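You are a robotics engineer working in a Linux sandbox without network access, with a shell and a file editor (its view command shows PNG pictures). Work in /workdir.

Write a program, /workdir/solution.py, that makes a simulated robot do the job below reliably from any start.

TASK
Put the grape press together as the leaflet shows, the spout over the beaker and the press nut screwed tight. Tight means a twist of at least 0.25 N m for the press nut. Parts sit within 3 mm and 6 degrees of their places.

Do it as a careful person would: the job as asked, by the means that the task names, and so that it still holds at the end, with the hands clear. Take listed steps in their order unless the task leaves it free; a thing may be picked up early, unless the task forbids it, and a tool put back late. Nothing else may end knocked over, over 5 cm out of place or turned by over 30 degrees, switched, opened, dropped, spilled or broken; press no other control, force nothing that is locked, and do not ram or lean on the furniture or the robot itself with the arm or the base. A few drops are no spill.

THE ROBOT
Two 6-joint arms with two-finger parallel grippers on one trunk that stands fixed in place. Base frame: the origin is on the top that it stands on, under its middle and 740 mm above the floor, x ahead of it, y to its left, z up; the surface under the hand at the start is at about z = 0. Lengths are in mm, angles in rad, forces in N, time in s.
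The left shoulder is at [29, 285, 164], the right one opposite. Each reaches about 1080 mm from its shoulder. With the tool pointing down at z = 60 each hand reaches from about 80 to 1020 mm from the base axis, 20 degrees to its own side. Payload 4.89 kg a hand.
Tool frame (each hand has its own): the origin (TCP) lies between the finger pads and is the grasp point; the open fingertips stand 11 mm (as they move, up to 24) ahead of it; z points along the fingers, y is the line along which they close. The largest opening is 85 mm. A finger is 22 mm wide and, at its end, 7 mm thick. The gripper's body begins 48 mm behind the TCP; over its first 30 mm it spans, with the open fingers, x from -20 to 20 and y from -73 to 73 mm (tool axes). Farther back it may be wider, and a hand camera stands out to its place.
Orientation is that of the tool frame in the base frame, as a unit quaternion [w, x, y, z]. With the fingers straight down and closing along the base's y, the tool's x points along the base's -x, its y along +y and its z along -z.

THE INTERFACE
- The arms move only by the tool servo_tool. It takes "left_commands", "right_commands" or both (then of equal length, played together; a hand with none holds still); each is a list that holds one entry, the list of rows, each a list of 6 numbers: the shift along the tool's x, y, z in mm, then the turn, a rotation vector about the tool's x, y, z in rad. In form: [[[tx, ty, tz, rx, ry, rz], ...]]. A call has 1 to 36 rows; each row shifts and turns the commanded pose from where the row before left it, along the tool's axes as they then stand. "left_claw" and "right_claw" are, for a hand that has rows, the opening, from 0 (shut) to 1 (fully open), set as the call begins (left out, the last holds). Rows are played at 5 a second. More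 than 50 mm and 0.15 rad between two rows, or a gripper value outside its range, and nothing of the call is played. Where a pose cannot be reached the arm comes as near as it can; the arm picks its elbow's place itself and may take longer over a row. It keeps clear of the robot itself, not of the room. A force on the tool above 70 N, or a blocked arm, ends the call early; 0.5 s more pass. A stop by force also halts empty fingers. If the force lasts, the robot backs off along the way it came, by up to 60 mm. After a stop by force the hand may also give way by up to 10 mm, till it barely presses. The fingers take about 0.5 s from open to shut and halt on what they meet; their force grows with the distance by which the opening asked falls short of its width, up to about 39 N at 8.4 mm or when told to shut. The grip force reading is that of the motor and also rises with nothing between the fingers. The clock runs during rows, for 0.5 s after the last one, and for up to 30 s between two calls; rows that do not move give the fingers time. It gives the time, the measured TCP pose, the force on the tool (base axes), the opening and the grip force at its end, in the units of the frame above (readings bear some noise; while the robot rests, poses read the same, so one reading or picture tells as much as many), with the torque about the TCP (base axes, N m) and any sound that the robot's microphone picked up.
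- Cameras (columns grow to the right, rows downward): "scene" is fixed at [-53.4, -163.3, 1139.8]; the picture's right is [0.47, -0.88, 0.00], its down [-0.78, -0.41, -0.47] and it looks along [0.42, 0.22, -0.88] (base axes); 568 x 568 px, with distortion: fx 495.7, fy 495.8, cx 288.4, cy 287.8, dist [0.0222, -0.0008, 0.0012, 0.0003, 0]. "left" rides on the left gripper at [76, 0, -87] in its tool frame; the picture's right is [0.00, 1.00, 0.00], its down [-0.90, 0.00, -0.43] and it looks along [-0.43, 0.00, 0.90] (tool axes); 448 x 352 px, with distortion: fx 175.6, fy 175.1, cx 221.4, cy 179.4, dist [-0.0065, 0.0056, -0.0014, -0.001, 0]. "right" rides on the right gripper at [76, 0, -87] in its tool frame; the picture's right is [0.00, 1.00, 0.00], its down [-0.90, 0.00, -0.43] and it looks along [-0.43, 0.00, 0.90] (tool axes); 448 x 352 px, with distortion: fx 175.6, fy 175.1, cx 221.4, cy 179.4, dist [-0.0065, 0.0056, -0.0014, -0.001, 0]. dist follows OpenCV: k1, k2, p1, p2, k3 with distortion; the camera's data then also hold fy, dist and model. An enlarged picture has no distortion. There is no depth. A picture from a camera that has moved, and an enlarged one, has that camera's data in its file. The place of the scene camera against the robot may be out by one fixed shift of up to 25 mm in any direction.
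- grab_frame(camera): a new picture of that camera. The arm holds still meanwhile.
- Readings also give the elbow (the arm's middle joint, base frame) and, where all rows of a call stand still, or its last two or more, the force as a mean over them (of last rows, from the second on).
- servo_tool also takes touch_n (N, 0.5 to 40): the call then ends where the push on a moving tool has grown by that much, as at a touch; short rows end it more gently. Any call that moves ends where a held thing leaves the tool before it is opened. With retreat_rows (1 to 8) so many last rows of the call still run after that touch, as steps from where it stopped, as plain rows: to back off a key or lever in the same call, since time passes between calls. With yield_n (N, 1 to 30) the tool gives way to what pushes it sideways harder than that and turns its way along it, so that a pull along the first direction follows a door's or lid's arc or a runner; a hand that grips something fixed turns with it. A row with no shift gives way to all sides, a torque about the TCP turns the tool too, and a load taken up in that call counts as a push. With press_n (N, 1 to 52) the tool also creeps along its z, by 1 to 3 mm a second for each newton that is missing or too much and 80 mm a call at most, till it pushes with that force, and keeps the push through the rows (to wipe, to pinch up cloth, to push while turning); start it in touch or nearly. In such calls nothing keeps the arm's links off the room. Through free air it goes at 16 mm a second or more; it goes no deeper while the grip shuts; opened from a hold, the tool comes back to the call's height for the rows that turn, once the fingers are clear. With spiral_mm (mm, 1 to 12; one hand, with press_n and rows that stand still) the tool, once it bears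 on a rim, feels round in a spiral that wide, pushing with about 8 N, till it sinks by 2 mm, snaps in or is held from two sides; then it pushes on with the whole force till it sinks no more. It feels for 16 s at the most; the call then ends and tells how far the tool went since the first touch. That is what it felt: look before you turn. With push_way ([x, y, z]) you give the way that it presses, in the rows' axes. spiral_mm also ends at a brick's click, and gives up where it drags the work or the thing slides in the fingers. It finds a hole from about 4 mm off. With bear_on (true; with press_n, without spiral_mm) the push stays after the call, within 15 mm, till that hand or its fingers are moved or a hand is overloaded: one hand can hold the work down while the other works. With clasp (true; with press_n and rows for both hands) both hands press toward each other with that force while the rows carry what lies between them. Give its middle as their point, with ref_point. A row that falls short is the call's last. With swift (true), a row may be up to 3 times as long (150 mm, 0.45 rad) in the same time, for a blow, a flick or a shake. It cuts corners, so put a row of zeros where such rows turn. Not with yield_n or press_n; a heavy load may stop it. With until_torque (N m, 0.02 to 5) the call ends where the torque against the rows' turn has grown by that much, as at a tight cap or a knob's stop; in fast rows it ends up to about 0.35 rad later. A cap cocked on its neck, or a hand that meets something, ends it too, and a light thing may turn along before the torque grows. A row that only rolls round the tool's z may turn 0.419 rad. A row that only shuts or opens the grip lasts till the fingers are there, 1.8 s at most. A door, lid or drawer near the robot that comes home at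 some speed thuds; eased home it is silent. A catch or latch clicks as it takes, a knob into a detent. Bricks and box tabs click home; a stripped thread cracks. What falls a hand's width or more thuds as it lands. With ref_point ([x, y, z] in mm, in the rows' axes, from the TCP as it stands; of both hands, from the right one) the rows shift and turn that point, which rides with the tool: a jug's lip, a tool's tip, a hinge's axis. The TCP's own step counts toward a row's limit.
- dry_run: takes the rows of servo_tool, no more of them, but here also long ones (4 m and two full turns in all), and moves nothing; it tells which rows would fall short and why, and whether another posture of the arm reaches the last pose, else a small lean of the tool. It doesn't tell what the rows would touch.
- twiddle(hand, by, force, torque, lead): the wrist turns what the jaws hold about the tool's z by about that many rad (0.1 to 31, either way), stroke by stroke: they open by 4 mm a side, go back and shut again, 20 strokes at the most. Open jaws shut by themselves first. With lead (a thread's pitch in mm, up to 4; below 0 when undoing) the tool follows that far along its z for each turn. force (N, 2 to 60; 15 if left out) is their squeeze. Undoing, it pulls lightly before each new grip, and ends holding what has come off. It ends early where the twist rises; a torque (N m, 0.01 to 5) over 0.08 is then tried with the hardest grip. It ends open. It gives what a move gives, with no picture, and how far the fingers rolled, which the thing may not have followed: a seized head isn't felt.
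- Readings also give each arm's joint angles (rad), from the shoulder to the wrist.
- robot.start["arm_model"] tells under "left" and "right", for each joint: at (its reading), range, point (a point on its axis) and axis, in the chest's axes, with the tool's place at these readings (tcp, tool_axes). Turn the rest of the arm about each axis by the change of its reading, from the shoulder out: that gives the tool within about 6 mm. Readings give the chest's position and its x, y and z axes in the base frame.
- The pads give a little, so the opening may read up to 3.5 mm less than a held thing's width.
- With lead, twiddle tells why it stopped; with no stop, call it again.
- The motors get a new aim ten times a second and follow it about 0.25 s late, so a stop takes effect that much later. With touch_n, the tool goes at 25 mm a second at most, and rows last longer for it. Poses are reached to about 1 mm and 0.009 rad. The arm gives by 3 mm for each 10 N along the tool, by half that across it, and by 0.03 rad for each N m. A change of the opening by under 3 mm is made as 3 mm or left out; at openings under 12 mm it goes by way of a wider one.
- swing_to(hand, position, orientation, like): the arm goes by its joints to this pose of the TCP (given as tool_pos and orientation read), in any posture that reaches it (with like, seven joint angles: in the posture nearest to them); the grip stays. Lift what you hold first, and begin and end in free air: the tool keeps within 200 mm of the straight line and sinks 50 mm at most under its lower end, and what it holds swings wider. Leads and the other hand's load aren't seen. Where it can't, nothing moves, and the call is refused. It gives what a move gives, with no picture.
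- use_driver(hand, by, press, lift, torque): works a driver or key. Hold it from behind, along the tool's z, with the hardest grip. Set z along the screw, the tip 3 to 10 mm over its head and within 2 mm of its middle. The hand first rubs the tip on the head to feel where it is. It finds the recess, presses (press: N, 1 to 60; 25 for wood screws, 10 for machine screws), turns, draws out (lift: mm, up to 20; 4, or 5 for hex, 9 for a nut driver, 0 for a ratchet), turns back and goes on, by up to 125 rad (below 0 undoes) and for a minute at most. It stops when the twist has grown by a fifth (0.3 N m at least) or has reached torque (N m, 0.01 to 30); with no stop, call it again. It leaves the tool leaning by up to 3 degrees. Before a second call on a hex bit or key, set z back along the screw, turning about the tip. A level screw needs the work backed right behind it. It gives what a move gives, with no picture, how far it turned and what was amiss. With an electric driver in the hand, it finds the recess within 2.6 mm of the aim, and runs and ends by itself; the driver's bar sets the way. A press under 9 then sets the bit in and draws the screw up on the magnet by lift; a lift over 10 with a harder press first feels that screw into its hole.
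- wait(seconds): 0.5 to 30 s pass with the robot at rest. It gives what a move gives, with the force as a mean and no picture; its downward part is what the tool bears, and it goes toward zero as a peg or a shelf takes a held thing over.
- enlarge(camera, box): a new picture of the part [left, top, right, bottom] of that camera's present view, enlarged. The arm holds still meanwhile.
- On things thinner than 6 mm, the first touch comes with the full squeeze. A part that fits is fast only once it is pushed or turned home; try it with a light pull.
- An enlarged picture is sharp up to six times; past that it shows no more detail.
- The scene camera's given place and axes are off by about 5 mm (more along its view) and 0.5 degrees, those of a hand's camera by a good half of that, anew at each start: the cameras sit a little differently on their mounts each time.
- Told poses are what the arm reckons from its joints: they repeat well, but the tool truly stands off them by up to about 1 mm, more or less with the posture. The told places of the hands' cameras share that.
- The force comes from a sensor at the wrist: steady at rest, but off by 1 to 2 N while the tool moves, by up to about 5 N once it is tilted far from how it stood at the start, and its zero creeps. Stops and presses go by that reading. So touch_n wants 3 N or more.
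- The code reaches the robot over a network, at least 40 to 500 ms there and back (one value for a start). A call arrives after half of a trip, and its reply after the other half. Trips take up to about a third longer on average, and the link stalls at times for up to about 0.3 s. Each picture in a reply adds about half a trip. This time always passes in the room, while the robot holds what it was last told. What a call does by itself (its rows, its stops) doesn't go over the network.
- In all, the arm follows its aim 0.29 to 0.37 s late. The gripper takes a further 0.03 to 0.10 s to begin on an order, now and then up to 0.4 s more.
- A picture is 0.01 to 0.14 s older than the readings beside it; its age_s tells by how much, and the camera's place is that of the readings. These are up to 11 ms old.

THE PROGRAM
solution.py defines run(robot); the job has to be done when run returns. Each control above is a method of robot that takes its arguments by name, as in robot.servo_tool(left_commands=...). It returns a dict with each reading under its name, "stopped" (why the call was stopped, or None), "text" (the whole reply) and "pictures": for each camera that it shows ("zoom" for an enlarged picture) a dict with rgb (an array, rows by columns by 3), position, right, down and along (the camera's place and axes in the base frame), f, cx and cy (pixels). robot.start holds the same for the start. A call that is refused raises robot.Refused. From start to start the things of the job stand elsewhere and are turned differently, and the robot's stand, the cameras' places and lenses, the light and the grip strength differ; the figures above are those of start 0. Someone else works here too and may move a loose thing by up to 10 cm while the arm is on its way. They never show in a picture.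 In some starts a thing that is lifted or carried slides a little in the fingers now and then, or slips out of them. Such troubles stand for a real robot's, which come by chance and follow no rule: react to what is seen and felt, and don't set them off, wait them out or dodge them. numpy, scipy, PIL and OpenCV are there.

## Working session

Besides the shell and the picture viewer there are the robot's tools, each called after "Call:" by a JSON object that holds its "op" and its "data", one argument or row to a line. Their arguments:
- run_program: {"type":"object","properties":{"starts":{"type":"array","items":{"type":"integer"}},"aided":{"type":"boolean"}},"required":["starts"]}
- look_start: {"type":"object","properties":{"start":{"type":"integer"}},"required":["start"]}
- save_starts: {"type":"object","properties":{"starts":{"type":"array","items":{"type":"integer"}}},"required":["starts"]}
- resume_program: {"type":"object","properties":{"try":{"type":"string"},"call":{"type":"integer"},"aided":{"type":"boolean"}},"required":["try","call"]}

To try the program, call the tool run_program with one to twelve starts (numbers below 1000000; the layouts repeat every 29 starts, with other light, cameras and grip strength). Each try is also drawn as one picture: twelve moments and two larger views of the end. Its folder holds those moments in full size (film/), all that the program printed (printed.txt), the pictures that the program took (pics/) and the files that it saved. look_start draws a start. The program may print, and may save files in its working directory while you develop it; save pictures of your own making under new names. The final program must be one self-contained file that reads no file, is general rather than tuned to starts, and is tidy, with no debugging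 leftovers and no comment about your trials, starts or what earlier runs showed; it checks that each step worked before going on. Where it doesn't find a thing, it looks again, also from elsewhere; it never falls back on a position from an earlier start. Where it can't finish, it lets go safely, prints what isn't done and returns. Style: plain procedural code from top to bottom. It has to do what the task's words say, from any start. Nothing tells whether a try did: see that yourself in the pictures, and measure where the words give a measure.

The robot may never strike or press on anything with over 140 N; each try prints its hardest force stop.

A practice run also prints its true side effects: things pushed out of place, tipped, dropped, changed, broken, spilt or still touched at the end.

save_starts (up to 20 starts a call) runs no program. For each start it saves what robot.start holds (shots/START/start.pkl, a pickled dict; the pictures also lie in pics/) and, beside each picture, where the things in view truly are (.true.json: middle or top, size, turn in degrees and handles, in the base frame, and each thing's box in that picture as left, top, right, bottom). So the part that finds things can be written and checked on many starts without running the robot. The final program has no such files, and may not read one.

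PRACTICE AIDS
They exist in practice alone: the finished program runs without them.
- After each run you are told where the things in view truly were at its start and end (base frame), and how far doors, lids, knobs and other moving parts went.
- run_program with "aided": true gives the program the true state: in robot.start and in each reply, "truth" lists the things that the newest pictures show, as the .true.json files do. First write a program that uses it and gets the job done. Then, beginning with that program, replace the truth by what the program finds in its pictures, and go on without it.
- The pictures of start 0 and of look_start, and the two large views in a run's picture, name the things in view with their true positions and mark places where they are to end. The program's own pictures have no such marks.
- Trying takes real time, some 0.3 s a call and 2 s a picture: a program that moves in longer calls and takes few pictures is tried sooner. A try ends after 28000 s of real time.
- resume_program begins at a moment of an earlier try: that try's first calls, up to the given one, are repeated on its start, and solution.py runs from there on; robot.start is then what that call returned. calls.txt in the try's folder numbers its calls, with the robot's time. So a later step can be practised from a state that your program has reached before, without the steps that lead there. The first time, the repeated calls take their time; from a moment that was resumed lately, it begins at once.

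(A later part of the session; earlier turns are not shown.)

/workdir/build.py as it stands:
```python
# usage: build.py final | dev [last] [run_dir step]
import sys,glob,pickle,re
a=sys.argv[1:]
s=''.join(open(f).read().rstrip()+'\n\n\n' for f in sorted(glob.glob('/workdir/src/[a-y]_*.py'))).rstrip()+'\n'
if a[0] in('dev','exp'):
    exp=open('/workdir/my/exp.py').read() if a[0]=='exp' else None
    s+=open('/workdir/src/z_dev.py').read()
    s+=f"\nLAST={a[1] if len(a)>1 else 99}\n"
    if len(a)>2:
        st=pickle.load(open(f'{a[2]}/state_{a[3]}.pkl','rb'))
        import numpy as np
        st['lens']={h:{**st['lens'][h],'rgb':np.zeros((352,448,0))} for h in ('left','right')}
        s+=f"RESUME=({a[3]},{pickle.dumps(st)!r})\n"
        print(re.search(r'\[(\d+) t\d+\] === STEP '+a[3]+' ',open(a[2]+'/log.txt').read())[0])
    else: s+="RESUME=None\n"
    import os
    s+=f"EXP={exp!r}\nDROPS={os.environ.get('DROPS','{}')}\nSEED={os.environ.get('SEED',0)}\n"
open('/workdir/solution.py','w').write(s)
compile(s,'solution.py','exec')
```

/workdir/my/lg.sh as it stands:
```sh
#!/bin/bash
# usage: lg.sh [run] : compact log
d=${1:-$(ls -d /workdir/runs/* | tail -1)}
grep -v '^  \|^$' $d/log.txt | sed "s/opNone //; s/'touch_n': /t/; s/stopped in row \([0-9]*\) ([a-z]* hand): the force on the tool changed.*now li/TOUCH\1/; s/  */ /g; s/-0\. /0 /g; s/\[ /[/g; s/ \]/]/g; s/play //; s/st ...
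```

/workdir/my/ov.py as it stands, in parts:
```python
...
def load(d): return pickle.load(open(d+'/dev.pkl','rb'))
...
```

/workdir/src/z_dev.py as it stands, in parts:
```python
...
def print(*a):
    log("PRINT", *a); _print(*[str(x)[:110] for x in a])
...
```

```bash
cd /workdir && sed -n 1,330p src/e_job.py
```

```text
# ---------------------------------------------------------------- gripping

def grips(point, width, reach, leans=(0.0,), spins=(0,), cants=(0.0,), cost=0.0):
    """Grips at a point of a part, with its width there and how far the pads reach past the point.

    The tool leans about the line along which it closes, is canted across that, and spins about the part's axis.
    """
    return [{"grip": turn(z=np.radians(spin)) @ shift(*point) @ turn(x=cant) @ turn(y=lean) @ DOWN
             @ shift(z=reach - fingertip(width)), "width": width, "reach": reach, "cost": cost}
            for lean in leans for spin in spins for cant in cants]


def both_ways(*angles):
    return [way * angle for angle in angles for way in (1, -1)]


def corner_grips(width, spin, depth, cost):
    """Grips on a lying stave, with which a corner of the pads comes this far past its middle."""
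    return [each for z in (82, 65, 45, 20) for lean in both_ways(0.5, 0.7, 0.85, 1.0, 1.25, 1.57)
            for each in grips((np.sign(lean) * (11 * np.cos(lean) - depth), 0, z - 11 * abs(np.sin(lean))),
                              width, 0, (lean,), (spin,), cost=cost)]


# The grips that take a part to its seat. The pan is not gripped near its spout.
GRIPS = {
    "beaker": grips((0, 0, 46), 52, 26, (0, *both_ways(0.3, 0.6, 1.1))),
    "pan": [each for y in (78, -78) for each in grips((0, y, 25), 3.3, 17.5, spins=range(0, 360, 36))
            if each["grip"][0, 3] < 60],
    "strainer": grips((0, 0, 17), 24, 7.7, (-0.7, 0.96)),
    "stave": grips((0, 0, 100), 9, 11),
    "hoop": [each for y in (55, -55) for each in grips((0, y, 18), 18, 11, (0.5, 0.65, 0.8, -0.5))],
    "plate": grips((0, 0, 55), 32, 12),
    "block": grips((0, 0, 22), 50, 14, (0, *both_ways(0.25, 0.45))),
    "washer": grips((0, 0, 5), 40, 4.4) + [each for way in (1, -1)
                                           for each in grips((-4 * way, 0, 5), 40, 3, (0.3 * way, 0.55 * way))],
    "nut": grips((0, 0, 24), 30, 14, (0, *both_ways(0.45, 0.9)), (0, 25, -25)),
}

# Grips that only serve to bring an awkwardly lying part to a better place.
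STOPGAPS = {
    "beaker": grips((0, 0, 25), 52, 8, both_ways(0.5, 0.9, 1.3)),
    "pan": [],
    "strainer": grips((0, 0, 17), 24, 9, (0, *both_ways(0.35))),
    "stave": grips((0, 0, 100), 9, 11, (0, *both_ways(0.3))) + grips((0, 0, 100), 26, 12, (0, *both_ways(0.3)), (90,))
    + corner_grips(26, 90, 3, 1.0) + corner_grips(26, 90, 9, 0.3) + corner_grips(9, 0, -6, 1.5) + corner_grips(9, 0, 6, 0.3),
    "hoop": [each for y in (55, -55) for each in grips((0, y, 18), 18, 11, (0, 0.25, -0.25, 1.0, -0.8))],
    "plate": grips((0, 0, 55), 32, 16, both_ways(0.4, 0.8)) + grips((0, 0, 40), 32, 8, both_ways(1.3, 1.57)),
    "block": grips((0, 0, 22), 50, 12, both_ways(0.65, 0.85, 1.05)) + grips((0, 0, 11), 50, 6, both_ways(1.2, 1.57)),
    "washer": [each for way in (1, -1) for each in grips((-4 * way, 0, 5), 40, 2, (0.8 * way,))],
    "nut": [each for x in (32, -32) for each in grips((x, 0, 21), 10, 11, (0, *both_ways(0.4)))
            + grips((x, 0, 15.6), 10, 4, (0, *both_ways(0.3)), cants=both_ways(0.6, 0.95, 1.2))]
    + grips((0, 0, 12), 24, -5, (0, *both_ways(0.3)), cants=both_ways(1.45, 1.57, 1.7), cost=1)
    + grips((0, 0, 12), 24, 4, (0, *both_ways(0.5)), cants=both_ways(1.57)),
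}


def way_up(tool):
    """The way that leads up between the pads."""
    return unit([0, 0, 1] - tool[2, 1] * tool[:3, 1])


def count_alike(pose, others):
    return sum(apart(pose, other) < 25 and angle_between(pose, other) < 0.33 for other in others)


def slant_of(tool):
    return np.pi - tilt_of(tool)


def cost_of(hand, tool, held, maps):
    """How awkward a pose of the tool is: 0 with plenty of room, 20 and more where it would hit something."""
    if slant_of(tool) > 1.27 or (effort := strain(hand, tool)) > MOST_STRAIN:
        return 20.0
    points = hand_points(hand, tool, held)
    where = cells(points)
    beyond = points[points[:, 2] < UNKNOWN_TOP, 0].max(initial=0.0) - max(tool[0, 3] + 25, WORK_DEPTH)
    return (sum(cost for heights, cost in maps if (points[:, 2] < heights[where]).any()) + 3 * effort
            + max(0.0, beyond) / 40 + abs(roll_of(hand, tool)) / 10 + 2 * count_alike(tool, STATE["tried"]))


def spare_seats(name, pose, grip, heights):
    """Poses in which a part may be set aside on a mat with a grip, each with a cost.

    It goes upright, or so nearly upright that it settles on its foot, or on its side if it lies so already.
    """
    seats, axis = [], unit(np.cross(grip[:3, 2], (0, 0, -1)) + 0.001 * grip[:3, 1])
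    for tilt in (0.0, 1.57) if name == "stave" else (0.0, 0.35, 1.57) if tilt_of(pose) > 1 else (0.0, 0.35):
        lying = turn(*tilt * axis)
        lying = shift(*-middle_of(name, lying)[:2], -moved(lying, BODIES[name])[:, 2].min()) @ lying
        for (room, spot), angle in itertools.product(STATE["clear"]["left"] + STATE["clear"]["right"], AROUND[::2]):
            seat = spot @ turn(z=np.radians(angle)) @ lying
            if heights[cells(moved(seat, BODIES[name][::7]))].max() < MAT_TOP + 3:
                seats.append((3 * tilt + 60 / room, seat))
    return seats


def moves_for(hand, name, pose, seat):
    """The ways for a hand to take a part, each with its cost and with the seats that suit it best.

    They lead to the part's seat on the stand or, if seat is None, to a spare one.
    """
    press, things, direct = fitted_parts(STATE["stand"][hand]), loose_things((name, pose)), seat is not None
    heights = height_map(press + things)
    taking = margin_maps(heights, ground_map(moved(pose, BODIES[name])[:, 2].min()))
    putting = margin_maps(height_map(things) if direct and name != "beaker" else heights, MAT_TOP)
    poses = [pose] + [pose @ shift(z=SIZES[name][1]) @ turn(x=np.pi)] * (name in REVERSIBLE)
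    poses = [each @ turn(z=np.radians(angle)) for each in poses for angle in SAME_TURNS.get(name, AROUND)]
    moves = []
    for way in GRIPS[name] if direct else STOPGAPS[name]:
        grip, fingers = way["grip"], finger_points(way["width"] + LEEWAY[name][0])
        takes = [(cost, each) for each in poses if (cost := cost_of(hand, each @ grip, fingers, taking)) < 20]
        if not takes:
            continue
        if direct:
            ends = [(0.0, STATE["stand"][hand] @ seat @ turn(z=np.radians(angle))) for angle in SEAT_TURNS.get(name, AROUND)]
        else:
            ends = spare_seats(name, pose, grip, heights)
        ends = [(cost + cost_of(hand, end @ grip, fingers, putting) + 2 * slant_of(end @ grip), end) for cost, end in ends]
        seats = []
        for cost, end in sorted(ends, key=lambda each: each[0]):
            if cost < 20 and len(seats) < 3 and all(angle_between(end, other) + apart(end, other) / 100 > 0.6 for _, other in seats):
                seats.append((cost, end))
        for cost, lying in takes if seats else []:
            cost += way["cost"] + seats[0][0] + length(place_of(lying @ grip) - STATE["shoulder"][hand]) / 300
            moves.append({**way, "cost": cost if direct else cost + 4 + slant_of(lying @ grip) ** 2, "hand": hand, "name": name,
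                          "pose": lying, "direct": direct, "seats": [end for _, end in seats]})
    return moves


def drags_for(hand, pose):
    """The ways for a hand to drag a flat stave with shut fingers to where there is room to grip it."""
    level = moved(pose, BODIES["stave"])[:, 2].min()
    heights = height_map(fitted_parts(STATE["stand"][hand]) + loose_things(("stave", pose)))
    heights = np.maximum(heights, np.where(ground_map(0.0) > level + 5, MAT_TOP, -100.0).astype(np.float32))
    maps, heading = margin_maps(heights, level), np.arctan2(pose[1, 2], pose[0, 2])
    top = shift(*middle_of("stave", pose)) @ shift(z=STAVE_SIZE[1] / 2 + fingertip(0))
    grips_after = [end @ way["grip"] for way in corner_grips(26, 90, 3, 0.0)[4:6]
                   for end in (np.eye(4), shift(z=STAVE_SIZE[2]) @ turn(x=np.pi))]
    core, moves = BODIES["stave"] * [0.6, 1, 0.94] + [0, 0, 3], []
    for spin, angle in itertools.product(heading + np.arange(4) * np.pi / 2, heading + np.arange(8) * np.pi / 4):
        tool, effort = top @ turn(z=spin) @ DOWN, 0.0
        for distance in range(0, 221, 20):
            away = shift(distance * np.cos(angle), distance * np.sin(angle))
            effort = max(effort, cost_of(hand, away @ tool, finger_points(0), maps))
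            if effort >= 20 or (distance and heights[cells(moved(away @ pose, core))].max() > level + 5):
                break
            after = min(cost_of(taker, away @ pose @ grip, finger_points(37), maps) for taker in HANDS for grip in grips_after)
            if distance and after < 20:
                cost = 12 + effort + after + distance / 100 + length(place_of(tool) - STATE["shoulder"][hand]) / 300
                moves.append({"cost": cost, "hand": hand, "name": "stave", "pose": pose, "grip": inverse(pose) @ tool,
                              "width": 0, "direct": False, "seats": [away @ pose]})
    return moves


def moves_in_order(name, pose, seat):
    """Yields the ways to take a part, the best first. Stopgaps are only worked out where no easy way serves."""
    moves = [] if seat is None else [move for hand in HANDS for move in moves_for(hand, name, pose, seat)]
    yield from sorted([move for move in moves if move["cost"] < 8], key=lambda move: move["cost"])
    moves = [move for move in moves if move["cost"] >= 8]
    for hand in HANDS:
        moves += moves_for(hand, name, pose, None)
        if name == "stave" and abs(pose[2, 1]) > 0.93:
            moves += drags_for(hand, pose)
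    yield from sorted(moves, key=lambda move: move["cost"])


def plan_move(name, pose, seat):
    """The best of all ways to take a part that a dry run finds in reach, with the seat that it leads to."""
    refused = {hand: [] for hand in HANDS}
    for move in moves_in_order(name, pose, seat):
        hand, grip, tool = move["hand"], move["grip"], move["pose"] @ move["grip"]
        if len(refused[hand]) < 60 and not count_alike(tool, refused[hand]):
            park(other_hand(hand))
            way = route(hand, tool_pose(hand), shift(*HOVER * way_up(tool)) @ tool)
            way += [shift(-5, y, -3) @ tool for y in (-5, 5)]
            for end in move["seats"] if in_reach(hand, way) else []:
                put, room = end @ grip, 18 if name == "stave" else 6
                about = [shift(x, y, 35) @ put for x, y in ((-room, room), (room, 0), (-room, -room))]
                if in_reach(hand, way + route(hand, tool, put, (name, inverse(grip))) + about):
                    STATE["tried"] += [tool, put]
                    return {**move, "seat": end}
            refused[hand].append(tool)
    raise RuntimeError("neither hand can take it")


def draw_clear(hand, name, pose):
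    """Draws a held part out from under the pan or the collar at an arm's foot; gives its new pose."""
    points = moved(pose, BODIES[name])
    eaves = [(shoulder, COLLAR_RADIUS) for shoulder in STATE["shoulder"].values()]
    eaves += [(place_of(STATE["stand"][hand]), PAN_RADIUS)] * bool(points[:, 2].min() < PLATFORM_TOP - 15)
    up = pose[:3, 2] if name != "stave" and tilt_of(pose) < 0.7 else np.array([0.0, 0.0, 1.0])
    for centre, radius in eaves:
        under = radius + 6 - np.linalg.norm((points - centre)[:, :2], axis=1).min()
        if under > 0:
            out = (middle_of(name, pose) - centre) * [1, 1, 0]
            raised, drawn = shift(*2 * up), shift(*under * unit(out - (out @ up) * up))
            go(hand, raised @ tool_pose(hand), drawn @ raised @ tool_pose(hand), step=3.0)
            return drawn @ pose
    return pose


def forget(name, pose):
    """Strikes a part from the things that lie about."""
    STATE["loose"] = [part for part in STATE["loose"] if not same_thing(part[1:], (name, pose))]
    for staves in ("staves", "strays"):
        STATE[staves] = [stave for stave in STATE[staves] if not same_thing(("stave", stave), (name, pose))]


def drag(move):
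    """Presses the shut fingers on a flat stave, and draws it along."""
    hand, tool, end = move["hand"], move["pose"] @ move["grip"], move["seat"] @ move["grip"]
    travel(hand, shift(z=HOVER) @ tool, opening=0.0)
    settle(hand, shift(z=20) @ tool)
    if not feel(hand, shift(z=-7) @ tool, 3.0, 4.0) or apart(tool_pose(hand), tool) > 6:
        raise RuntimeError("the fingers missed the stave")
    play(hand, rows_through(hand, [end @ inverse(tool) @ tool_pose(hand)], 6.0), press_n=6)
    forget("stave", move["pose"])
    go(hand, shift(z=25) @ tool_pose(hand), step=8.0)


def pick_up(move):
    """Takes a part and lifts it clear."""
    hand, name, pose, grip, width, reach = (move[key] for key in ("hand", "name", "pose", "grip", "width", "reach"))
    opening, up = width + LEEWAY[name][0], way_up(pose @ grip)
    travel(hand, shift(*HOVER * up) @ pose @ grip, opening=opening)
    standing = name == "stave" and tilt_of(pose) < 0.2
    radius, half = SIZES[name][0], SIZES[name][1] / 2
    view = look(hand, moved(pose, (0, 0, 80 if standing else half)), min(radius if standing else max(radius, half), 85) + 20)
    loose = (3, 3, 0.3, 0.01, 0.01, 0.01) if name == "stave" else (3, 3, 0.7, 0.01, 0.01, 0.02)
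    pose, score = best_fit(name, [pose], [view], 4, loose, [("bars", STATE["rack"])])
    if score < 0.3:
        raise RuntimeError(f"the {name} is no longer where it was")
    settle(hand, shift(*(max(reach, 9) + 10) * up) @ pose @ grip)
    if feel(hand, pose @ grip, 4.0, 5.0):
        if apart(tool_pose(hand), pose @ grip) > max(4, reach / 2):
            raise RuntimeError(f"the fingers met something beside the {name}")
        # The fingertips come forward as they shut.
        go(hand, shift(*(fingertip(width) - fingertip(opening) + 0.5) * up) @ tool_pose(hand))
        grip = inverse(pose) @ tool_pose(hand)
    set_opening(hand, 0.0)
    if not max(width - 5, 1.5) < opening_of(hand) < width + 3:
        raise RuntimeError(f"the fingers missed the {name}")
    forget(name, pose)
    STATE["load"], STATE["taken"] = (name, inverse(grip)), pose
    STATE["taken"] = draw_clear(hand, name, pose)
    go(hand, shift(*25 * up) @ tool_pose(hand), step=8.0)


def in_hand(hand):
    """Measures the part between the fingers, where it may have slid. Gives its pose in the tool frame, and the view."""
    (name, held), tool = STATE["load"], tool_pose(hand)
    radius, half = SIZES[name][0], SIZES[name][1] / 2
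    view = look(hand, moved(tool @ held, (0, 0, half)), min(np.hypot(radius, half), 85) + 12)
    down, by_rim = -tool[2, :3], name in ("pan", "hoop")
    sags = [angle * unit(np.cross(place_of(held), down)) for angle in np.arange(0, 0.21, 0.05)] if by_rim else [np.zeros(3)]
    flat = name == "stave" and held[2, 2] < -0.99
    loose = (2, 0.3, 2, 0.004, 0.1, 0.002) if flat else (2, 2, 4, 0.1, 0.1, 0.03) if by_rim else (2, 1, 2, 0.03, 0.1, 0.03)

    def fit(slides, asides, swings):
        guesses = [turned_about(shift(*(slide * down + [aside, 0, 0])) @ held, (0, 0, 18), sag + [0, swing, 0])
                   for slide, aside, swing, sag in itertools.product(slides, asides, swings, sags)]
        return best_fit(name, guesses, [{**view, "tool": np.eye(4)}], 0, loose)

    pose, score = fit((0, 3, 6), (0, -2, 2), (0,))
    if score < 0.7:
        wide_pose, wide_score = fit((0, 4, 8), (0, -4, 4), np.arange(-0.5, 0.51, 0.1))
        if wide_score > max(score + 0.08, 0.55):
            pose, score = wide_pose, wide_score
    if score < 0.42:
        raise RuntimeError(f"the {name} is not seen in the fingers")
    if name != "stave" and (length(pose[:3, 2] - held[:3, 2]) > 0.25 or (not by_rim and apart(pose, held) > 10)):
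        raise RuntimeError(f"the {name} has turned or slid in the fingers")
    return pose, view


# ---------------------------------------------------------------- putting in place

def socket_seat(hand, seat, view, stave):
    """A stave's seat corrected by a new sight of the pan, which has some play on the stand."""
    others = fitted_parts(STATE["stand"][hand])
    _, known = others.pop([name for name, _ in others].index("pan"))
    guesses, loose = [known @ turn(z=angle) for angle in (0, -0.02, 0.02)], (0.5, 0.5, 0.2, 0.001, 0.001, 0.02)
    pose, score = best_fit("pan", guesses, [view], 0, loose, others + [("stave", stave)])
    return pose @ inverse(known) @ seat if score > 0.4 else seat


def lower(hand, seat, entry):
    """Brings the held part down to its seat; entry is the height above that at which it meets its guide."""
    def height():
        return tool_pose(hand)[2, 3] - seated[2, 3]

    name, held = STATE["load"]
    goal, slack = entry - 12 if entry > 20 else 0.0, 6.5 if name in ("hoop", "washer") else 2.5
    hover = shift(z=entry + 12 + (25 if name in ("pan", "hoop") else 0))
    if name == "stave":
        # Outside of the ring, the stave's foot is not hidden by its neighbours.
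        hover = shift(*15 * unit((seat - STATE["stand"][hand])[:2, 3])) @ hover
    for _ in range(3):
        travel(hand, hover @ seat @ inverse(held))
        pose, view = in_hand(hand)
        if view["tool"][2, 2] < -0.95 and not stand_is_there(hand, [(name, view["tool"] @ pose)]):
            raise RuntimeError("the stand has moved")
        seated = (socket_seat(hand, seat, view, view["tool"] @ pose) if name == "stave" else seat) @ inverse(pose)
        # The plate has to drop its last bit, as the palm would meet the spindle.
        lowest = max(0.0, PALM_LIMIT - seated[2, 3]) if name == "plate" else 0.0
        settle(hand, shift(z=entry + 4) @ seated)
        feel(hand, shift(z=goal - 3) @ seated, 2.0, 5.0)
        if height() > goal + slack:
            play(hand, [STILL], press_n=8, spiral_mm=4, push_way=[float(way) for way in -tool_pose(hand)[2, :3]])
            seated = shift(z=-height()) @ tool_pose(hand)
        if goal + slack > height() > lowest + 6:
            feel(hand, shift(z=lowest or 5) @ seated, 10.0, 10.0)
        if goal and not lowest and height() < 8:
            feel(hand, shift(z=-4) @ seated, 1.5, 4.0)
        if height() < lowest + slack:
            return
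        if feel(hand, shift(z=entry + 12 - height()) @ tool_pose(hand), 5.0, 10.0):
            STATE["load"] = None
            break
    raise RuntimeError(f"the {name} would not go on")


def set_down(hand, pose):
    """Lowers the held part toward a pose until it is felt to rest."""
    tool = pose @ inverse(STATE["load"][1])
    travel(hand, shift(z=40) @ tool)
    settle(hand, shift(z=22) @ tool)
    feel(hand, shift(z=-6) @ tool, 2.5, 4.0)
```

```bash
cd /workdir && sed -n 330,600p src/e_job.py; cat src/z_dev.py; cat my/t12.py
```

```text
def let_go(hand, name):
    if STATE["load"]:
        STATE["load"], STATE["released"] = None, place_of(tool_pose(hand))
    if STATE["reply"][hand + "_gripper_force"] > 5:
        set_opening(hand, opening_of(hand) + LEEWAY[name][1])
    tool = shift(*30 * way_up(tool_pose(hand))) @ tool_pose(hand)
    go(hand, tool, step=8.0)
    if tool[2, 3] < VIEW_HEIGHT + 30:
        play(hand, rows_through(hand, [shift(z=max(VIEW_HEIGHT - tool[2, 3], 10)) @ tool], 40.0) + [STILL])


def make_move(move, entry=0.0):
    if move["direct"]:
        pick_up(move)
        lower(move["hand"], move["seat"], entry)
    elif move["width"]:
        pick_up(move)
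        set_down(move["hand"], move["seat"])
    else:
        drag(move)
    if move["name"] == "stave" and not move["direct"]:
        STATE["strays"].append(move["seat"])
    let_go(move["hand"], move["name"])


def recover(hand, name):
    """After a trouble: puts a part that is still held back where it was taken, and raises the hand."""
    try:
        if STATE["load"]:
            set_opening(hand, 0.0)
            if opening_of(hand) > 1.5:
                set_down(hand, STATE["taken"])
    except RuntimeError as trouble:
        print(f"{name}: {trouble}")
    try:
        let_go(hand, name)
    except RuntimeError as trouble:
        print(f"{name}: {trouble}")


def look_at_seat(hand, name, seat, slant=0.3):
    """Measures from two sides what is on a part's seat. Gives the pose that fits best, and its support.

    Both poses are in the stand's frame.
    """
    middle, radius = moved(seat, (0, 0, SIZES[name][1] * 0.7)), min(SIZES[name][0], 95) + 15
    views = [look_down_on(hand, moved(STATE["stand"][hand], middle), radius, slant=slant)]
    if not stand_is_there(hand):
        measure_stand()
        views = [look_down_on(hand, moved(STATE["stand"][hand], middle), radius, slant=slant)]
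    stand = STATE["stand"][hand]
    views.append(look_down_on(hand, moved(stand, middle), radius, views, slant=slant))
    others = fitted_parts(stand)
    if name == "stave":
        guesses = [stand @ seat @ turn(x, y) for x in (0, 0.025, -0.025, 0.05, -0.05) for y in (0, 0.02, -0.02)]
        pose, score = best_fit(name, guesses, views, 0, (0.9, 0.9, 2, 0.003, 0.003, 0.02), others, keep=4)
    else:
        turns = {"nut": range(0, 180, 6), "pan": range(-18, 18, 3)}.get(name, [0])
        guesses, loose = [stand @ seat @ turn(z=np.radians(angle)) for angle in turns], (2, 2, 3, 0.03, 0.03, 0.05)
        pose, score = best_fit(name, guesses, views, 3, loose, others)
        if name == "pan":
            pose, score = best_fit(name, [red_way(views[0], pose, SOCKET_ANGLES, SPOUT)], views, 0, loose, others)
    return inverse(stand) @ pose, score


def sits(name, pose, seat):
    """Whether a part is on its seat. A stave is judged by its foot, as it has some play until the hoop is on."""
    if name == "stave":
        return apart(pose, seat) < 4 and angle_between(pose, seat) < np.radians(7)
    middle = shift(z=SIZES[name][1] / 2)
    angle = angle_between(pose, seat) if name == "pan" else tilt_of(inverse(seat) @ pose)
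    return apart(pose @ middle, seat @ middle) < 2.8 and angle < np.radians(5)


def seat_of(name, number):
    """A part's seat in the stand's frame, and the height above it at which the part meets its guide."""
    if name == "beaker":
        return shift(RECESS_X, 0, RECESS_FLOOR), 5.0
    if name == "stave":
        pan = dict(STATE["fitted"])["pan"]
        socket = turn(z=heading_of(pan) + SOCKET_ANGLES[number]) @ shift(SOCKET_RADIUS, 0, SOCKET_FLOOR)
        return shift(*pan[:2, 3]) @ socket @ turn(z=np.pi / 2), 16.0
    height = SEAT_HEIGHTS[name] + number * SIZES[name][1]
    return shift(z=height) @ turn(z=np.pi), 15.0 if name == "hoop" else SPINDLE_TOP - height


def part_on_seat(hand, name, seat, felt):
    """The pose in the stand's frame of a part that is on or near its seat, or None. In doubt, it looks twice."""
    for slant in (0.3, 0.5):
        pose, score = look_at_seat(hand, name, seat, slant)
        there = score > (0.4 if felt or name == "stave" else 0.62)
        if (there and sits(name, pose, seat)) or (not felt and score < 0.3):
            break
    return pose if there else None


def fit_part(name, number):
    """Finds a part, takes it, puts it on its seat and checks it there; tries anew if it is not there."""
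    hand = "left" if name in ("beaker", "pan", "hoop", "washer", "nut") else "right"
    (seat, entry), felt, troubles, STATE["tried"] = seat_of(name, number), False, 0, []
    for attempt in range(14):
        try:
            found = part_on_seat(hand, name, seat, felt) if attempt else None
            if found is not None and sits(name, found, seat):
                STATE["fitted"].append((name, found))
                return hand
            if found is not None:
                pose = STATE["stand"][hand] @ found
            else:
                troubles += felt
                pose = find_stave(troubles) if name == "stave" else find_part(name, hand)
            move = plan_move(name, pose, seat)
            hand, felt = move["hand"], False
            make_move(move, entry)
            felt = move["direct"]
        except RuntimeError as trouble:
            print(f"{name}: {trouble}")
            troubles, felt = troubles + 1, False
            recover(hand, name)
    raise RuntimeError(f"the {name} could not be put in its place")


# ---------------------------------------------------------------- screwing

NUT_GRIP = GRIPS["nut"][0]["grip"]


def twist_on(hand):
    """The torque with which the hand turns something clockwise, seen from above."""
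    return float(STATE["reply"][hand + "_moment"][2])


def turn_nut(hand, nut):
    """Grips the nut's hub and turns it by half turns, then in small steps, until the twist is there."""
    width, coming = GRIPS["nut"][0]["width"], LEEWAY["nut"][0]
    axis = place_of(STATE["stand"][hand])[:2]
    grips = [shift(*axis, nut[2, 3]) @ turn(z=heading_of(nut) + end) @ NUT_GRIP for end in (0, np.pi)]
    tool = min(grips, key=lambda grip: abs(roll_of(hand, grip) + 0.5))
    travel(hand, shift(z=20) @ tool, opening=width + coming)
    zero, near = twist_on(hand), False
    for _ in range(30):
        if feel(hand, tool, 10.0, 6.0):
            raise RuntimeError("the fingers met the nut's bar")
        set_opening(hand, 0.0)
        if abs(opening_of(hand) - width) > 4:
            raise RuntimeError("the fingers missed the nut")
        while (room := 1.6 - roll_of(hand, tool_pose(hand))) > 0.1:
            if near:
                play(hand, [[0, 0, 0, 0, 0, 0.08], STILL, STILL])
                if twist_on(hand) - zero > NUT_TWIST:
                    return
                near = twist_on(hand) - zero > 0.12
            else:
                count = int(np.ceil(room / 0.27))
                stopped = play(hand, [[0, 0, 0, 0, 0, room / count]] * count, press_n=4, until_torque=0.15)
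                near = stopped is not None or twist_on(hand) - zero > 0.12
        here = tool_pose(hand)
        tool = tool_at(hand, (*axis, here[2, 3]), roll=roll_of(hand, here) - np.pi)
        back = [[0, 0, 0, 0, 0, -np.pi / 8]] * 8
        if play(hand, [STILL] * 3 + [[0, 0, -20, 0, 0, 0], STILL] + back, width + coming):
            raise RuntimeError("the hand could not turn back")
    raise RuntimeError("the nut does not get tight")


def tighten_nut(hand):
    """Screws the nut down on the washer, and checks that it has got there."""
    (_, nut), seat = STATE["fitted"].pop(), shift(z=NUT_TIGHT_HEIGHT)
    for _ in range(3):
        try:
            turn_nut(hand, STATE["stand"][hand] @ nut)
            tight = True
        except RuntimeError as trouble:
            print(f"nut: {trouble}")
            tight = False
        above = tool_pose(hand)[2, 3] - NUT_GRIP[2, 3] - NUT_TIGHT_HEIGHT
        let_go(hand, "nut")
        nut, score = look_at_seat(hand, "nut", shift(z=np.clip(above - 3, 0, 12)) @ seat)
        if tight and score > 0.4 and sits("nut", nut, seat):
            return
    raise RuntimeError("the nut could not be screwed tight")


# ---------------------------------------------------------------- the job

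def clear_beside_stand(hand):
    """Sets aside a part that lies on its side next to the stand, where the press would later leave no room to grip."""
    for _ in range(4):
        view, taker = survey_side(hand, 370, 330), hand
        seen = [(name, *spots(name, view, press_bodies(hand, board=True), 1)[0]) for name in LOOKS if name != "stand"]
        try:
            for name, score, rough in seen:
                if score > 0.5 and apart(rough, STATE["stand"][hand]) < 160:
                    pose, score = measure(hand, name, rough)
                    if score > 0.55 and tilt_of(pose) > 1:
                        move = plan_move(name, pose, None)
                        taker = move["hand"]
                        make_move(move)
            return
        except RuntimeError as trouble:
            print(f"{name}: {trouble}")
            recover(taker, name)


def survey():
    """Finds the wall, the stand and the rack, calibrates both hand cameras, and makes room beside the stand."""
    STATE["wall"] = find_wall()
    measure_stand()
    note_colour_cast(overview("right", 370, -330))
    find_rack()
    STATE["released"] = place_of(STATE["rack"])
    for hand in HANDS[::-1]:
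        clear_beside_stand(hand)


def do_step(name, number):
    if name == "stand":
        survey()
    elif name == "nut":
        tighten_nut(fit_part(name, number))
    else:
        fit_part(name, number)


def begin(robot):
    start = robot.start
    STATE.update(robot=robot, reply=start, lens=start["pictures"], mount={hand: np.zeros(6) for hand in HANDS},
                 cast={hand: np.zeros(2) for hand in HANDS}, clear={hand: [] for hand in HANDS}, mats={},
                 shoulder={}, wall=NEAREST_WALL, stand={}, fitted=[], loose=[], rack=None, staves=[], strays=[], tried=[],
                 load=None, taken=None, released=None)
    for hand in HANDS:
        STATE["shoulder"][hand] = np.add(start["arm_model"][hand]["point"][0], start["chest position"])


def run(robot):
    begin(robot)
    to_do = list(STEPS)
    try:
        for hand in HANDS:
            go(hand, shift(z=max(0.0, 400 - tool_pose(hand)[2, 3])) @ tool_pose(hand))
        while to_do:
            do_step(*to_do[0])
            to_do.pop(0)
        print("The press is put together and its nut is tight.")
    except (RuntimeError, robot.Refused) as trouble:
        print(f"Stopped: {trouble}. Not done: {', '.join(name for name, _ in to_do)}.")
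    for hand in HANDS:
        try:
            park(hand)
        except (RuntimeError, robot.Refused) as trouble:
            print(f"Not parked: {trouble}.")


# ================================================================ DEV ONLY
import pickle, time, traceback, glob, os
np.set_printoptions(precision=1, suppress=True, linewidth=200)
DEV = {"views": [], "fits": [], "calls": 0, "out": None}
def log(*a):
    _print(f"[{DEV['calls']} t{STATE['reply']['time_s']:.0f}]", *a, file=DEV["out"], flush=True)
def fmt(p): return f"{place_of(p)} rv{np.degrees(turn_of(p))}"
class Spy:
    def __init__(self, robot): self.r = robot; self.start = robot.start; self.Refused = robot.Refused
    def __getattr__(self, name):
        def f(**k):
            DEV["calls"] += 1
            return getattr(self.r, name)(**k)
        return f
_make_view = make_view
def make_view(hand, picture, tool, opening):
    v = _make_view(hand, picture, tool, opening); v["id"] = len(DEV["views"])
    DEV["views"].append(dict(hand=hand, jpg=cv2.imencode(".png", picture["rgb"])[1], f=picture["f"], cx=picture["cx"], cy=picture["cy"], tool=tool, opening=opening))
    return v
_best_fit = best_fit
def best_fit(name, guesses, views, reach, loose, others=(), **k):
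    pose, score = _best_fit(name, guesses, views, reach, loose, others, **k)
    inh = bool((views[0]["tool"] == np.eye(4)).all())
    DEV["fits"].append(dict(name=name, views=[v["id"] for v in views], pose=pose, score=score, others=list(others), inhand=inh, guess=guesses[0], mount=dict(STATE["mount"])))
    d = inverse(guesses[0]) @ pose
    log(f"fit#{len(DEV['fits'])-1} {name}{' inhand' if inh else ''} v{[v['id'] for v in views]} s{score:.2f} {place_of(pose)} tilt{np.degrees(tilt_of(pose)):.1f} d{fmt(d)}")
    return pose, score
_play = play
def play(hand, rows, opening=None, **o):
    s = _play(hand, rows, opening, **o); r = STATE["reply"]
    short = [k + ':' + str(v)[:90] for k, v in r.items() if "reach" in k or "sound" in k or "heard" in k or "micro" in k]
    if s or o or short or (opening is not None and len(rows) == 1) or rows[0][5] == 0.08:
        log(f"play {hand} n{len(rows)} op{opening} {o} -> {place_of(tool_pose(hand))} F{force_on(hand)} M{r[hand+'_moment']} w{opening_of(hand)} g{r[hand+'_gripper_force']}", (s or "")[:110], short or "")
    return s
_go = go
def go(hand, *poses, **k):
    start = tool_pose(hand)
    try: _go(hand, *poses, **k)
    except RuntimeError:
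        log("GOFAIL from", fmt(start), "via", [place_of(p) for p in poses], "at", fmt(tool_pose(hand)), STATE["reply"][hand + "_joint angles"], STATE["reply"]["text"][:500].replace("\n", " | "))
        raise
_settle = settle
def settle(hand, pose):
    c = DEV["calls"]; _settle(hand, pose); log(f"settle n{DEV['calls']-c} {place_of(tool_pose(hand)) - place_of(pose)} {1000*turn_of(tool_pose(hand) @ inverse(pose))}")
_plan_move = plan_move
def plan_move(name, pose, seat):
    c = DEV["calls"]; t = time.process_time(); m = _plan_move(name, pose, seat); hand = m["hand"]; a = m["pose"] @ m["grip"]; b = m["seat"] @ m["grip"]
    log(f"plan {hand} {name} {'' if m['direct'] else 'STOPGAP w%d tilt%.1f ' % (m['width'], tilt_of(m['seat']))}c{m['cost']:.1f} dry{DEV['calls']-c} cpu{time.process_time()-t:.1f} at{place_of(a)} z{a[:3,2]} roll{roll_of(hand, a):.1f} strain{strain(hand, a):.1f} put{place_of(b)} z{b[:3,2]} roll{roll_of(hand, b):.1f}")
    return m
_note = note_loose_parts
def note_loose_parts(hand, view):
    _note(hand, view); log("loose v%d" % view["id"], " ".join(f"{n[:3]}{s:.1f}({p[0,3]:.0f},{p[1,3]:.0f})" for s, n, p in STATE["loose"]))
_do_step = do_step
def do_step(name, number):
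    if STEPS.index((name, number)) >= LAST: raise RuntimeError("last step of the test")
    pickle.dump({k: v for k, v in STATE.items() if k not in ("robot", "reply")}, open(f"state_{STEPS.index((name, number))}.pkl", "wb"))
    log(f"=== STEP {STEPS.index((name, number))} {name} {number}")
    r = _do_step(name, number)
    if name == "stand":
        log("wall", STATE["wall"], "rack", fmt(STATE["rack"]))
        for h in HANDS: log(h, fmt(STATE["stand"][h]), STATE["mount"][h] * [1, 1, 1, 1000, 1000, 1000])
    return r
_print = print
def print(*a):
    log("PRINT", *a); _print(*[str(x)[:110] for x in a])
_recover = recover
def recover(hand, name):
    log("RECOVER", hand, name, "load" if STATE["load"] else "", opening_of(hand), place_of(tool_pose(hand)), "from", place_of(STATE["taken"]) if STATE["load"] else None)
    _recover(hand, name)
_sightings = sightings
def sightings(name, hand):
    for hand, rough in _sightings(name, hand):
        log("sight", name, hand, place_of(rough)); yield hand, rough
_stray_staves = stray_staves
def stray_staves(views, things):
    R = _stray_staves(views, things)
    DEV["fits"].append(dict(name="stave", views=[v["id"] for v in views], pose=R[0][1], score=R[0][0], others=[t for t in things if t[0] in ("stand", "pan", "stave", "bars")], things=things, inhand=False, mount=dict(STATE["mount"])))
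    log(f"stray#{len(DEV['fits'])-1} v{[v['id'] for v in views]}", " ".join(f"{s:.2f}{middle_of('stave', p).round()}t{np.degrees(tilt_of(p)):.0f}" for s, p in R)); return R
_support = support
def support(name, pose, view, others=()):
    s = _support(name, pose, view, others); DEV.setdefault("sup", []).append(s); return s
_stray_near = stray_near
def stray_near(place):
    p = _stray_near(place); log("stray_near", place, None if p is None else f"{middle_of('stave', p)} tilt{np.degrees(tilt_of(p)):.0f} wide{p[2,0]:.2f}", [round(s, 2) for s in DEV["sup"][-3:]]); return p
_count_staves = count_staves
def count_staves():
    _count_staves(); log("count", len(STATE["staves"]), "fitted", [n for n, _ in STATE["fitted"]].count("stave"), "v", len(DEV["views"]) - 3, "".join(str(int(10 * np.median(DEV['sup'][-30:][i:i+3]))) for i in range(0, 30, 3)))
_travel = travel
def travel(hand, end, opening=None):
    load = STATE["load"]
    if load and DEV.get("drop"):
        DEV["drop"] = False
        rows = rows_through(hand, route(hand, tool_pose(hand), end, load), 40.0); k = int(DEV["rng"].integers(1, len(rows)))
        play(hand, rows[:k]); log("DROP", load[0], "row", k, "of", len(rows), place_of(tool_pose(hand)))
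        play(hand, rows[k:k + 2] + [STILL], opening_of(hand) + 14)
        raise RuntimeError("dropped for a test")
    _travel(hand, end, opening)
_fit_part = fit_part
def fit_part(name, number):
    DEV.setdefault("rng", np.random.default_rng(int(STATE["lens"]["left"]["rgb"].sum()) + int(10 * STATE["stand"]["left"][0, 3]) + SEED))
    DEV["drop"] = DEV["rng"].random() < DROPS.get(name, 0)
    return _fit_part(name, number)
_run = run
def run(robot):
    global STEPS
    DEV["out"] = open("log.txt", "w"); t = time.time(); robot = Spy(robot)
    try:
        if RESUME:
            STATE.update(load=None, taken=None, tried=[], strays=[], mats={}, clear={h: [] for h in HANDS}, released=np.array([400., -150, 0])); STATE.update(pickle.loads(RESUME[1])); STATE.update(robot=robot, reply=robot.start)
            if EXP: exec(EXP, globals())
            for name, number in STEPS[RESUME[0]:LAST]: do_step(name, number)
        else:
            _run(robot)
    except Exception:
        log(traceback.format_exc()[-700:]); _print("EXC", traceback.format_exc()[-200:])
    log("end; real", round(time.time() - t), "s")
    pickle.dump({k: DEV[k] for k in ("views", "fits")}, open("dev.pkl", "wb"))
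exec(open('/workdir/my/t7.py').read().split("if __name__")[0])
import re
def fin(D,k): return D['fits'][k]['pose']
def top(pose,n=4):
    t=time.time(); M=list(itertools.islice(moves_in_order('stave',pose,seat_of('stave',8)[0]),3000)); print('  moves',len(M),'cpu',round(time.time()-t,1),'mid',middle_of('stave',pose).round())
    for m in M[:n]:
        a=m['pose']@m['grip']; b=m['seats'][0]
        print('    ',m['hand'],f"c{m['cost']:.1f} w{m['width']} at",place_of(a).round(),'z',a[:3,2].round(1),'put',middle_of('stave',b).round(),f"tilt{tilt_of(b):.2f} z",(b@m['grip'])[:3,2].round(1))
ims=[]
for run,step,ks,slots in (('035_start16',11,(84,),(8,9)),('035_start30',10,(106,174,167),(7,8,9)),('035_start36',8,None,())):
    D=st(run,step); L=open(f'runs/{run}/log.txt').read()
    for vid in sorted({int(x) for x in re.findall(r'loose v(\d+)',L)})[:2]+[max(int(x) for x in re.findall(r'loose v(\d+)',L[:L.index('=== STEP 4 ')]))]:
        v=getview(D,vid); note_mat(v['hand'],v)
        if len(ims)<8 and len(ims)%4<2 or 1:
            im=v['rgb'].copy(); cv2.polylines(im,[project(v,np.c_[STATE['mats'][v['hand']],[14]*4]).round().astype(np.int32)],True,(0,255,0),1); ims.append(im)
    print(run,{h:np.round(c).tolist() for h,c in STATE['mats'].items()})
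    if ks is None: ks=[int(x) for x in re.findall(r'stray#(\d+)',L)][1:2]
    else: STATE['staves']=[STATE['rack']@shift(*RACK_PLACES[i]) for i in slots]
    for k in ks: top(fin(D,k))
sheet([ims[i] for i in (0,1,3,4,6,7)],3,1.1)
```

```bash
cd /workdir && cat my/t7.py && cat my/ev.sh && python3 build.py final && python3 my/t12.py
```

```text
exec(open('/workdir/my/t4.py').read().split("ims=[]")[0])
def st(run,k):
    state(run,k); STATE.update(strays=[],mats={},clear={h:[] for h in HANDS}); return load('runs/'+run)
def show(name,pose,num=0):
    seat,_=seat_of(name,num); t=time.time(); out=[]
    for m in itertools.islice(moves_in_order(name,pose,seat),200):
        out.append(m)
        if len(out)>=2 and (m['direct'] or len(out)==200): break
    print(name,len(out),'cpu',round(time.time()-t,1))
    for m in out[:2]:
        a=m['pose']@m['grip']; b=m['seats'][0]
        print('    ',m['hand'],'D' if m['direct'] else 'S',f"c{m['cost']:.1f} w{m['width']} at",place_of(a).round(),'z',a[:3,2].round(1),'put',place_of(b).round(),f"tilt{tilt_of(b):.2f} slant{slant_of(b@m['grip']):.2f}",len(m['seats']))
if __name__=='__main__':
  for run,k,ids,slots,ov in (('033_start83',12,(101,104,105),[9],103),('033_start86',7,(117,118,119),[3,4,6,7,8,9],120)):
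    D=st(run,k); views=[getview(D,i) for i in ids]
    rack=STATE['rack']=[F for F in D['fits'] if F['name']=='bars' and F['views'][0]<=ids[-1] and F['score']>0.6][-1]['pose']
    STATE['staves']=[rack@shift(*RACK_PLACES[i]) for i in slots]
    v=getview(D,ov); note_loose_parts('right',v); note_mat('right',v); print([(round(r),p[:2,3].round()) for r,p in STATE['clear']['right']])
    R=stray_staves(views,fitted_parts(STATE['stand']['right'])+loose_things()); print([(round(s,2),middle_of('stave',p).round()) for s,p in R])
    show('stave',R[0][1],8)
  D=st('033_start103',19); v=getview(D,149); note_loose_parts('left',v); note_mat('left',v); print([(round(r),p[:2,3].round()) for r,p in STATE['clear']['left']])
  views=[getview(D,150),getview(D,151)]; others=[*fitted_parts(STATE["stand"]['left']), ("bars", STATE["rack"])]; loose=(10, 10, 5, 0.15, 0.15, 0.15)
  t=time.time(); pose,s=best_fit('nut',guesses_at('nut',shift(310,190,36)),views[:1],35,loose,others); print(s,place_of(pose),tilt_of(pose))
  pose,s=best_fit('nut',[pose]+guesses_at('nut',shift(*middle_of('nut',pose))),views,8,loose,others,keep=10); print(s,middle_of('nut',pose),tilt_of(pose),time.time()-t)
  sheet([overlay(v,'nut',pose,others) for v in views],2)
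  show('nut',pose)
  show('nut',shift(10,150,14)@pose)
#!/bin/bash
# usage: ev.sh run start from_step [to_step]
/workdir/my/lg.sh /workdir/runs/$1_start$2 | sed -n "/=== STEP $3 /,/=== STEP ${4:-$(($3+1))} /p" | grep -E "${PAT:-STEP|PRINT|DROP|plan |stray|count|RECOVER|GOFAIL}" | sed 's/ cpu[0-9.]*//; s/ strain0.0//' | cut -c1-${W:-190}
035_start16 {'right': [[190.0, -65.0], [195.0, -364.0], [522.0, -359.0], [518.0, -60.0]], 'left': [[195.0, 498.0], [195.0, 200.0], [523.0, 200.0], [523.0, 498.0]]}
  moves 72 cpu 0.7 mid [478. -42.   6.]
     right c22.8 w0 at [478. -42.  34.] z [ 0. -0. -1.] put [578. -41.   6.] tilt1.58 z [ 0. -0. -1.]
     left c23.0 w0 at [478. -42.  34.] z [ 0. -0. -1.] put [578. -41.   6.] tilt1.58 z [ 0. -0. -1.]
     right c23.2 w0 at [478. -42.  34.] z [ 0. -0. -1.] put [578. -41.   6.] tilt1.58 z [ 0. -0. -1.]
     right c23.3 w0 at [478. -42.  34.] z [ 0. -0. -1.] put [578. -41.   6.] tilt1.58 z [ 0. -0. -1.]
035_start30 {'right': [[210.0, -79.0], [236.0, -378.0], [564.0, -349.0], [538.0, -50.0]], 'left': [[188.0, 193.0], [516.0, 193.0], [516.0, 493.0], [188.0, 493.0]]}
  moves 175 cpu 4.5 mid [ 355. -176.   19.]
     left c10.6 w26 at [ 352. -177.   41.] z [ 0.6  0.3 -0.7] put [ 313. -223.   64.] tilt0.00 z [ 0.7 -0.4 -0.7]
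     left c10.8 w26 at [ 356. -175.   42.] z [ 0.5  0.3 -0.8] put [ 313. -223.   64.] tilt0.00 z [ 0.8 -0.  -0.5]
     left c11.0 w26 at [ 374. -164.   41.] z [ 0.6  0.3 -0.7] put [414. 249.  64.] tilt0.00 z [-0.  -0.8 -0.7]
     left c11.0 w26 at [ 367. -169.   37.] z [ 0.8  0.4 -0.5] put [ 313. -223.   64.] tilt0.00 z [ 0.4 -0.2 -0.9]
  moves 0 cpu 0.3 mid [ 490. -151.   27.]
  moves 0 cpu 0.3 mid [ 491. -153.   38.]
035_start36 {'right': [[185.0, -84.0], [221.0, -383.0], [547.0, -343.0], [511.0, -44.0]], 'left': [[182.0, 486.0], [197.0, 186.0], [526.0, 202.0], [511.0, 502.0]]}
  moves 365 cpu 9.8 mid [532.   9.   5.]
     left c13.2 w26 at [539.  44.  30.] z [-0.1 -0.5 -0.9] put [ 289. -172.   64.] tilt0.00 z [ 0.4 -0.7 -0.5]
     left c13.2 w26 at [539.  44.  30.] z [-0.1 -0.5 -0.9] put [ 289. -172.   64.] tilt0.00 z [ 0.4  0.7 -0.5]
     left c13.2 w26 at [536.  27.  29.] z [-0.1 -0.5 -0.9] put [ 289. -172.   64.] tilt0.00 z [ 0.4  0.7 -0.5]
     left c13.2 w26 at [536.  27.  29.] z [-0.1 -0.5 -0.9] put [ 289. -172.   64.] tilt0.00 z [ 0.7 -0.4 -0.5]
```

```bash
cd /workdir && cat my/sub.py && cat my/t4.py | head -40 && ls shots | head -50 | tr '\n' ' ' && python3 - <<'E'
import json,glob
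import numpy as np
for s in range(29):
    seen={}
    for f in glob.glob(f'/workdir/shots/{s}/pics/*.true.json'):
        d=json.load(open(f))
        for t in (d if isinstance(d,list) else d.get('things',d)):
            if isinstance(t,dict): seen[t.get('name')]=t
    if s==0: print(list(seen)); print([v for k,v in seen.items() if 'leaf' in k])
E
```

```text
def sub(f,a,b,n=1):
    s=open(f).read(); assert s.count(a)>=1,(f,a); assert n==0 or s.count(a)==n,(f,a,s.count(a)); open(f,'w').write(s.replace(a,b))
def between(f,a,b,new):
    s=open(f).read(); i=s.index(a); j=s.index(b,i) if b else len(s); open(f,'w').write(s[:i]+new+s[j:])
A,B,C,D,J,Z=['/workdir/src/'+n+'.py' for n in ('a_head','b_motion','c_vision','d_look','e_job','z_dev')]
exec(open('/workdir/my/ov.py').read().split("if __name__")[0])
import time
def state(run,k):
    STATE.clear(); STATE.update(load=None,taken=None,vacated=[],tried=[]); STATE.update(pickle.load(open(f'runs/{run}/state_{k}.pkl','rb')))
ims=[]
for run,k,ids,slots in (('033_start83',12,(100,101,103),[9]),('033_start83',12,(101,104,105),[9]),('033_start100',13,(106,107,109),[]),('033_start86',7,(117,118,119),[3,4,6,7,8,9])):
    D=load('runs/'+run); state(run,k); views=[getview(D,i) for i in ids]
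    rack=[F for F in D['fits'] if F['name']=='bars' and F['views'][0]<=ids[-1] and F['score']>0.6][-1]['pose']
    things=fitted_parts(STATE['stand']['right'])+[('bars',rack)]
    for v in views: add_clues(v,things)
    sl=[rack@shift(x,y,50) for x,y in RACK_PLACES]
    print('slots',np.array([stave_scores(views,np.array([place_of(s@shift(z=-50)@turn(a,b)@shift(z=50)) for a in (-.03,0,.03) for b in(-.02,0,.02)]),np.array([(s@turn(a,b))[:3,:3] for a in (-.03,0,.03) for b in(-.02,0,.02)])).max() for s in sl]))
    things+=[('stave',rack@shift(*RACK_PLACES[i])) for i in slots]
    t=time.time(); R=stray_staves(views,things)
    print(run,round(time.time()-t,1),[(round(s,2),moved(p,(0,0,50)).round(),round(np.degrees(tilt_of(p)))) for s,p in R])
    ims+=[overlay(v,'stave',R[0][1],things,txt=f"{run} v{v['id']} {R[0][0]:.2f}") for v in views]
sheet(ims,3,0.8)
0 1 10 11 12 13 14 15 16 17 18 19 2 20 21 22 23 24 25 26 27 28 29 3 30 31 32 33 34 35 36 37 38 39 4 5 6 7 8 9 ['press stand', 'juice pan', 'top hoop', 'enamel beaker', 'thrust washer', 'stave', 'strainer disc']
[]
```

```bash
cd /workdir && python3 - <<'E'
import cv2,numpy as np,glob
ims=[cv2.imread(glob.glob(f'shots/{s}/pics/*scene.png')[0]) for s in (16,1,7,12,18,21)]
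ims=[cv2.resize(i[60:520,40:560],None,fx=1,fy=1) for i in ims]
cv2.imwrite('my/v.png',np.vstack([np.hstack(ims[:3]),np.hstack(ims[3:])]))
E
```

```text
(no output)
```

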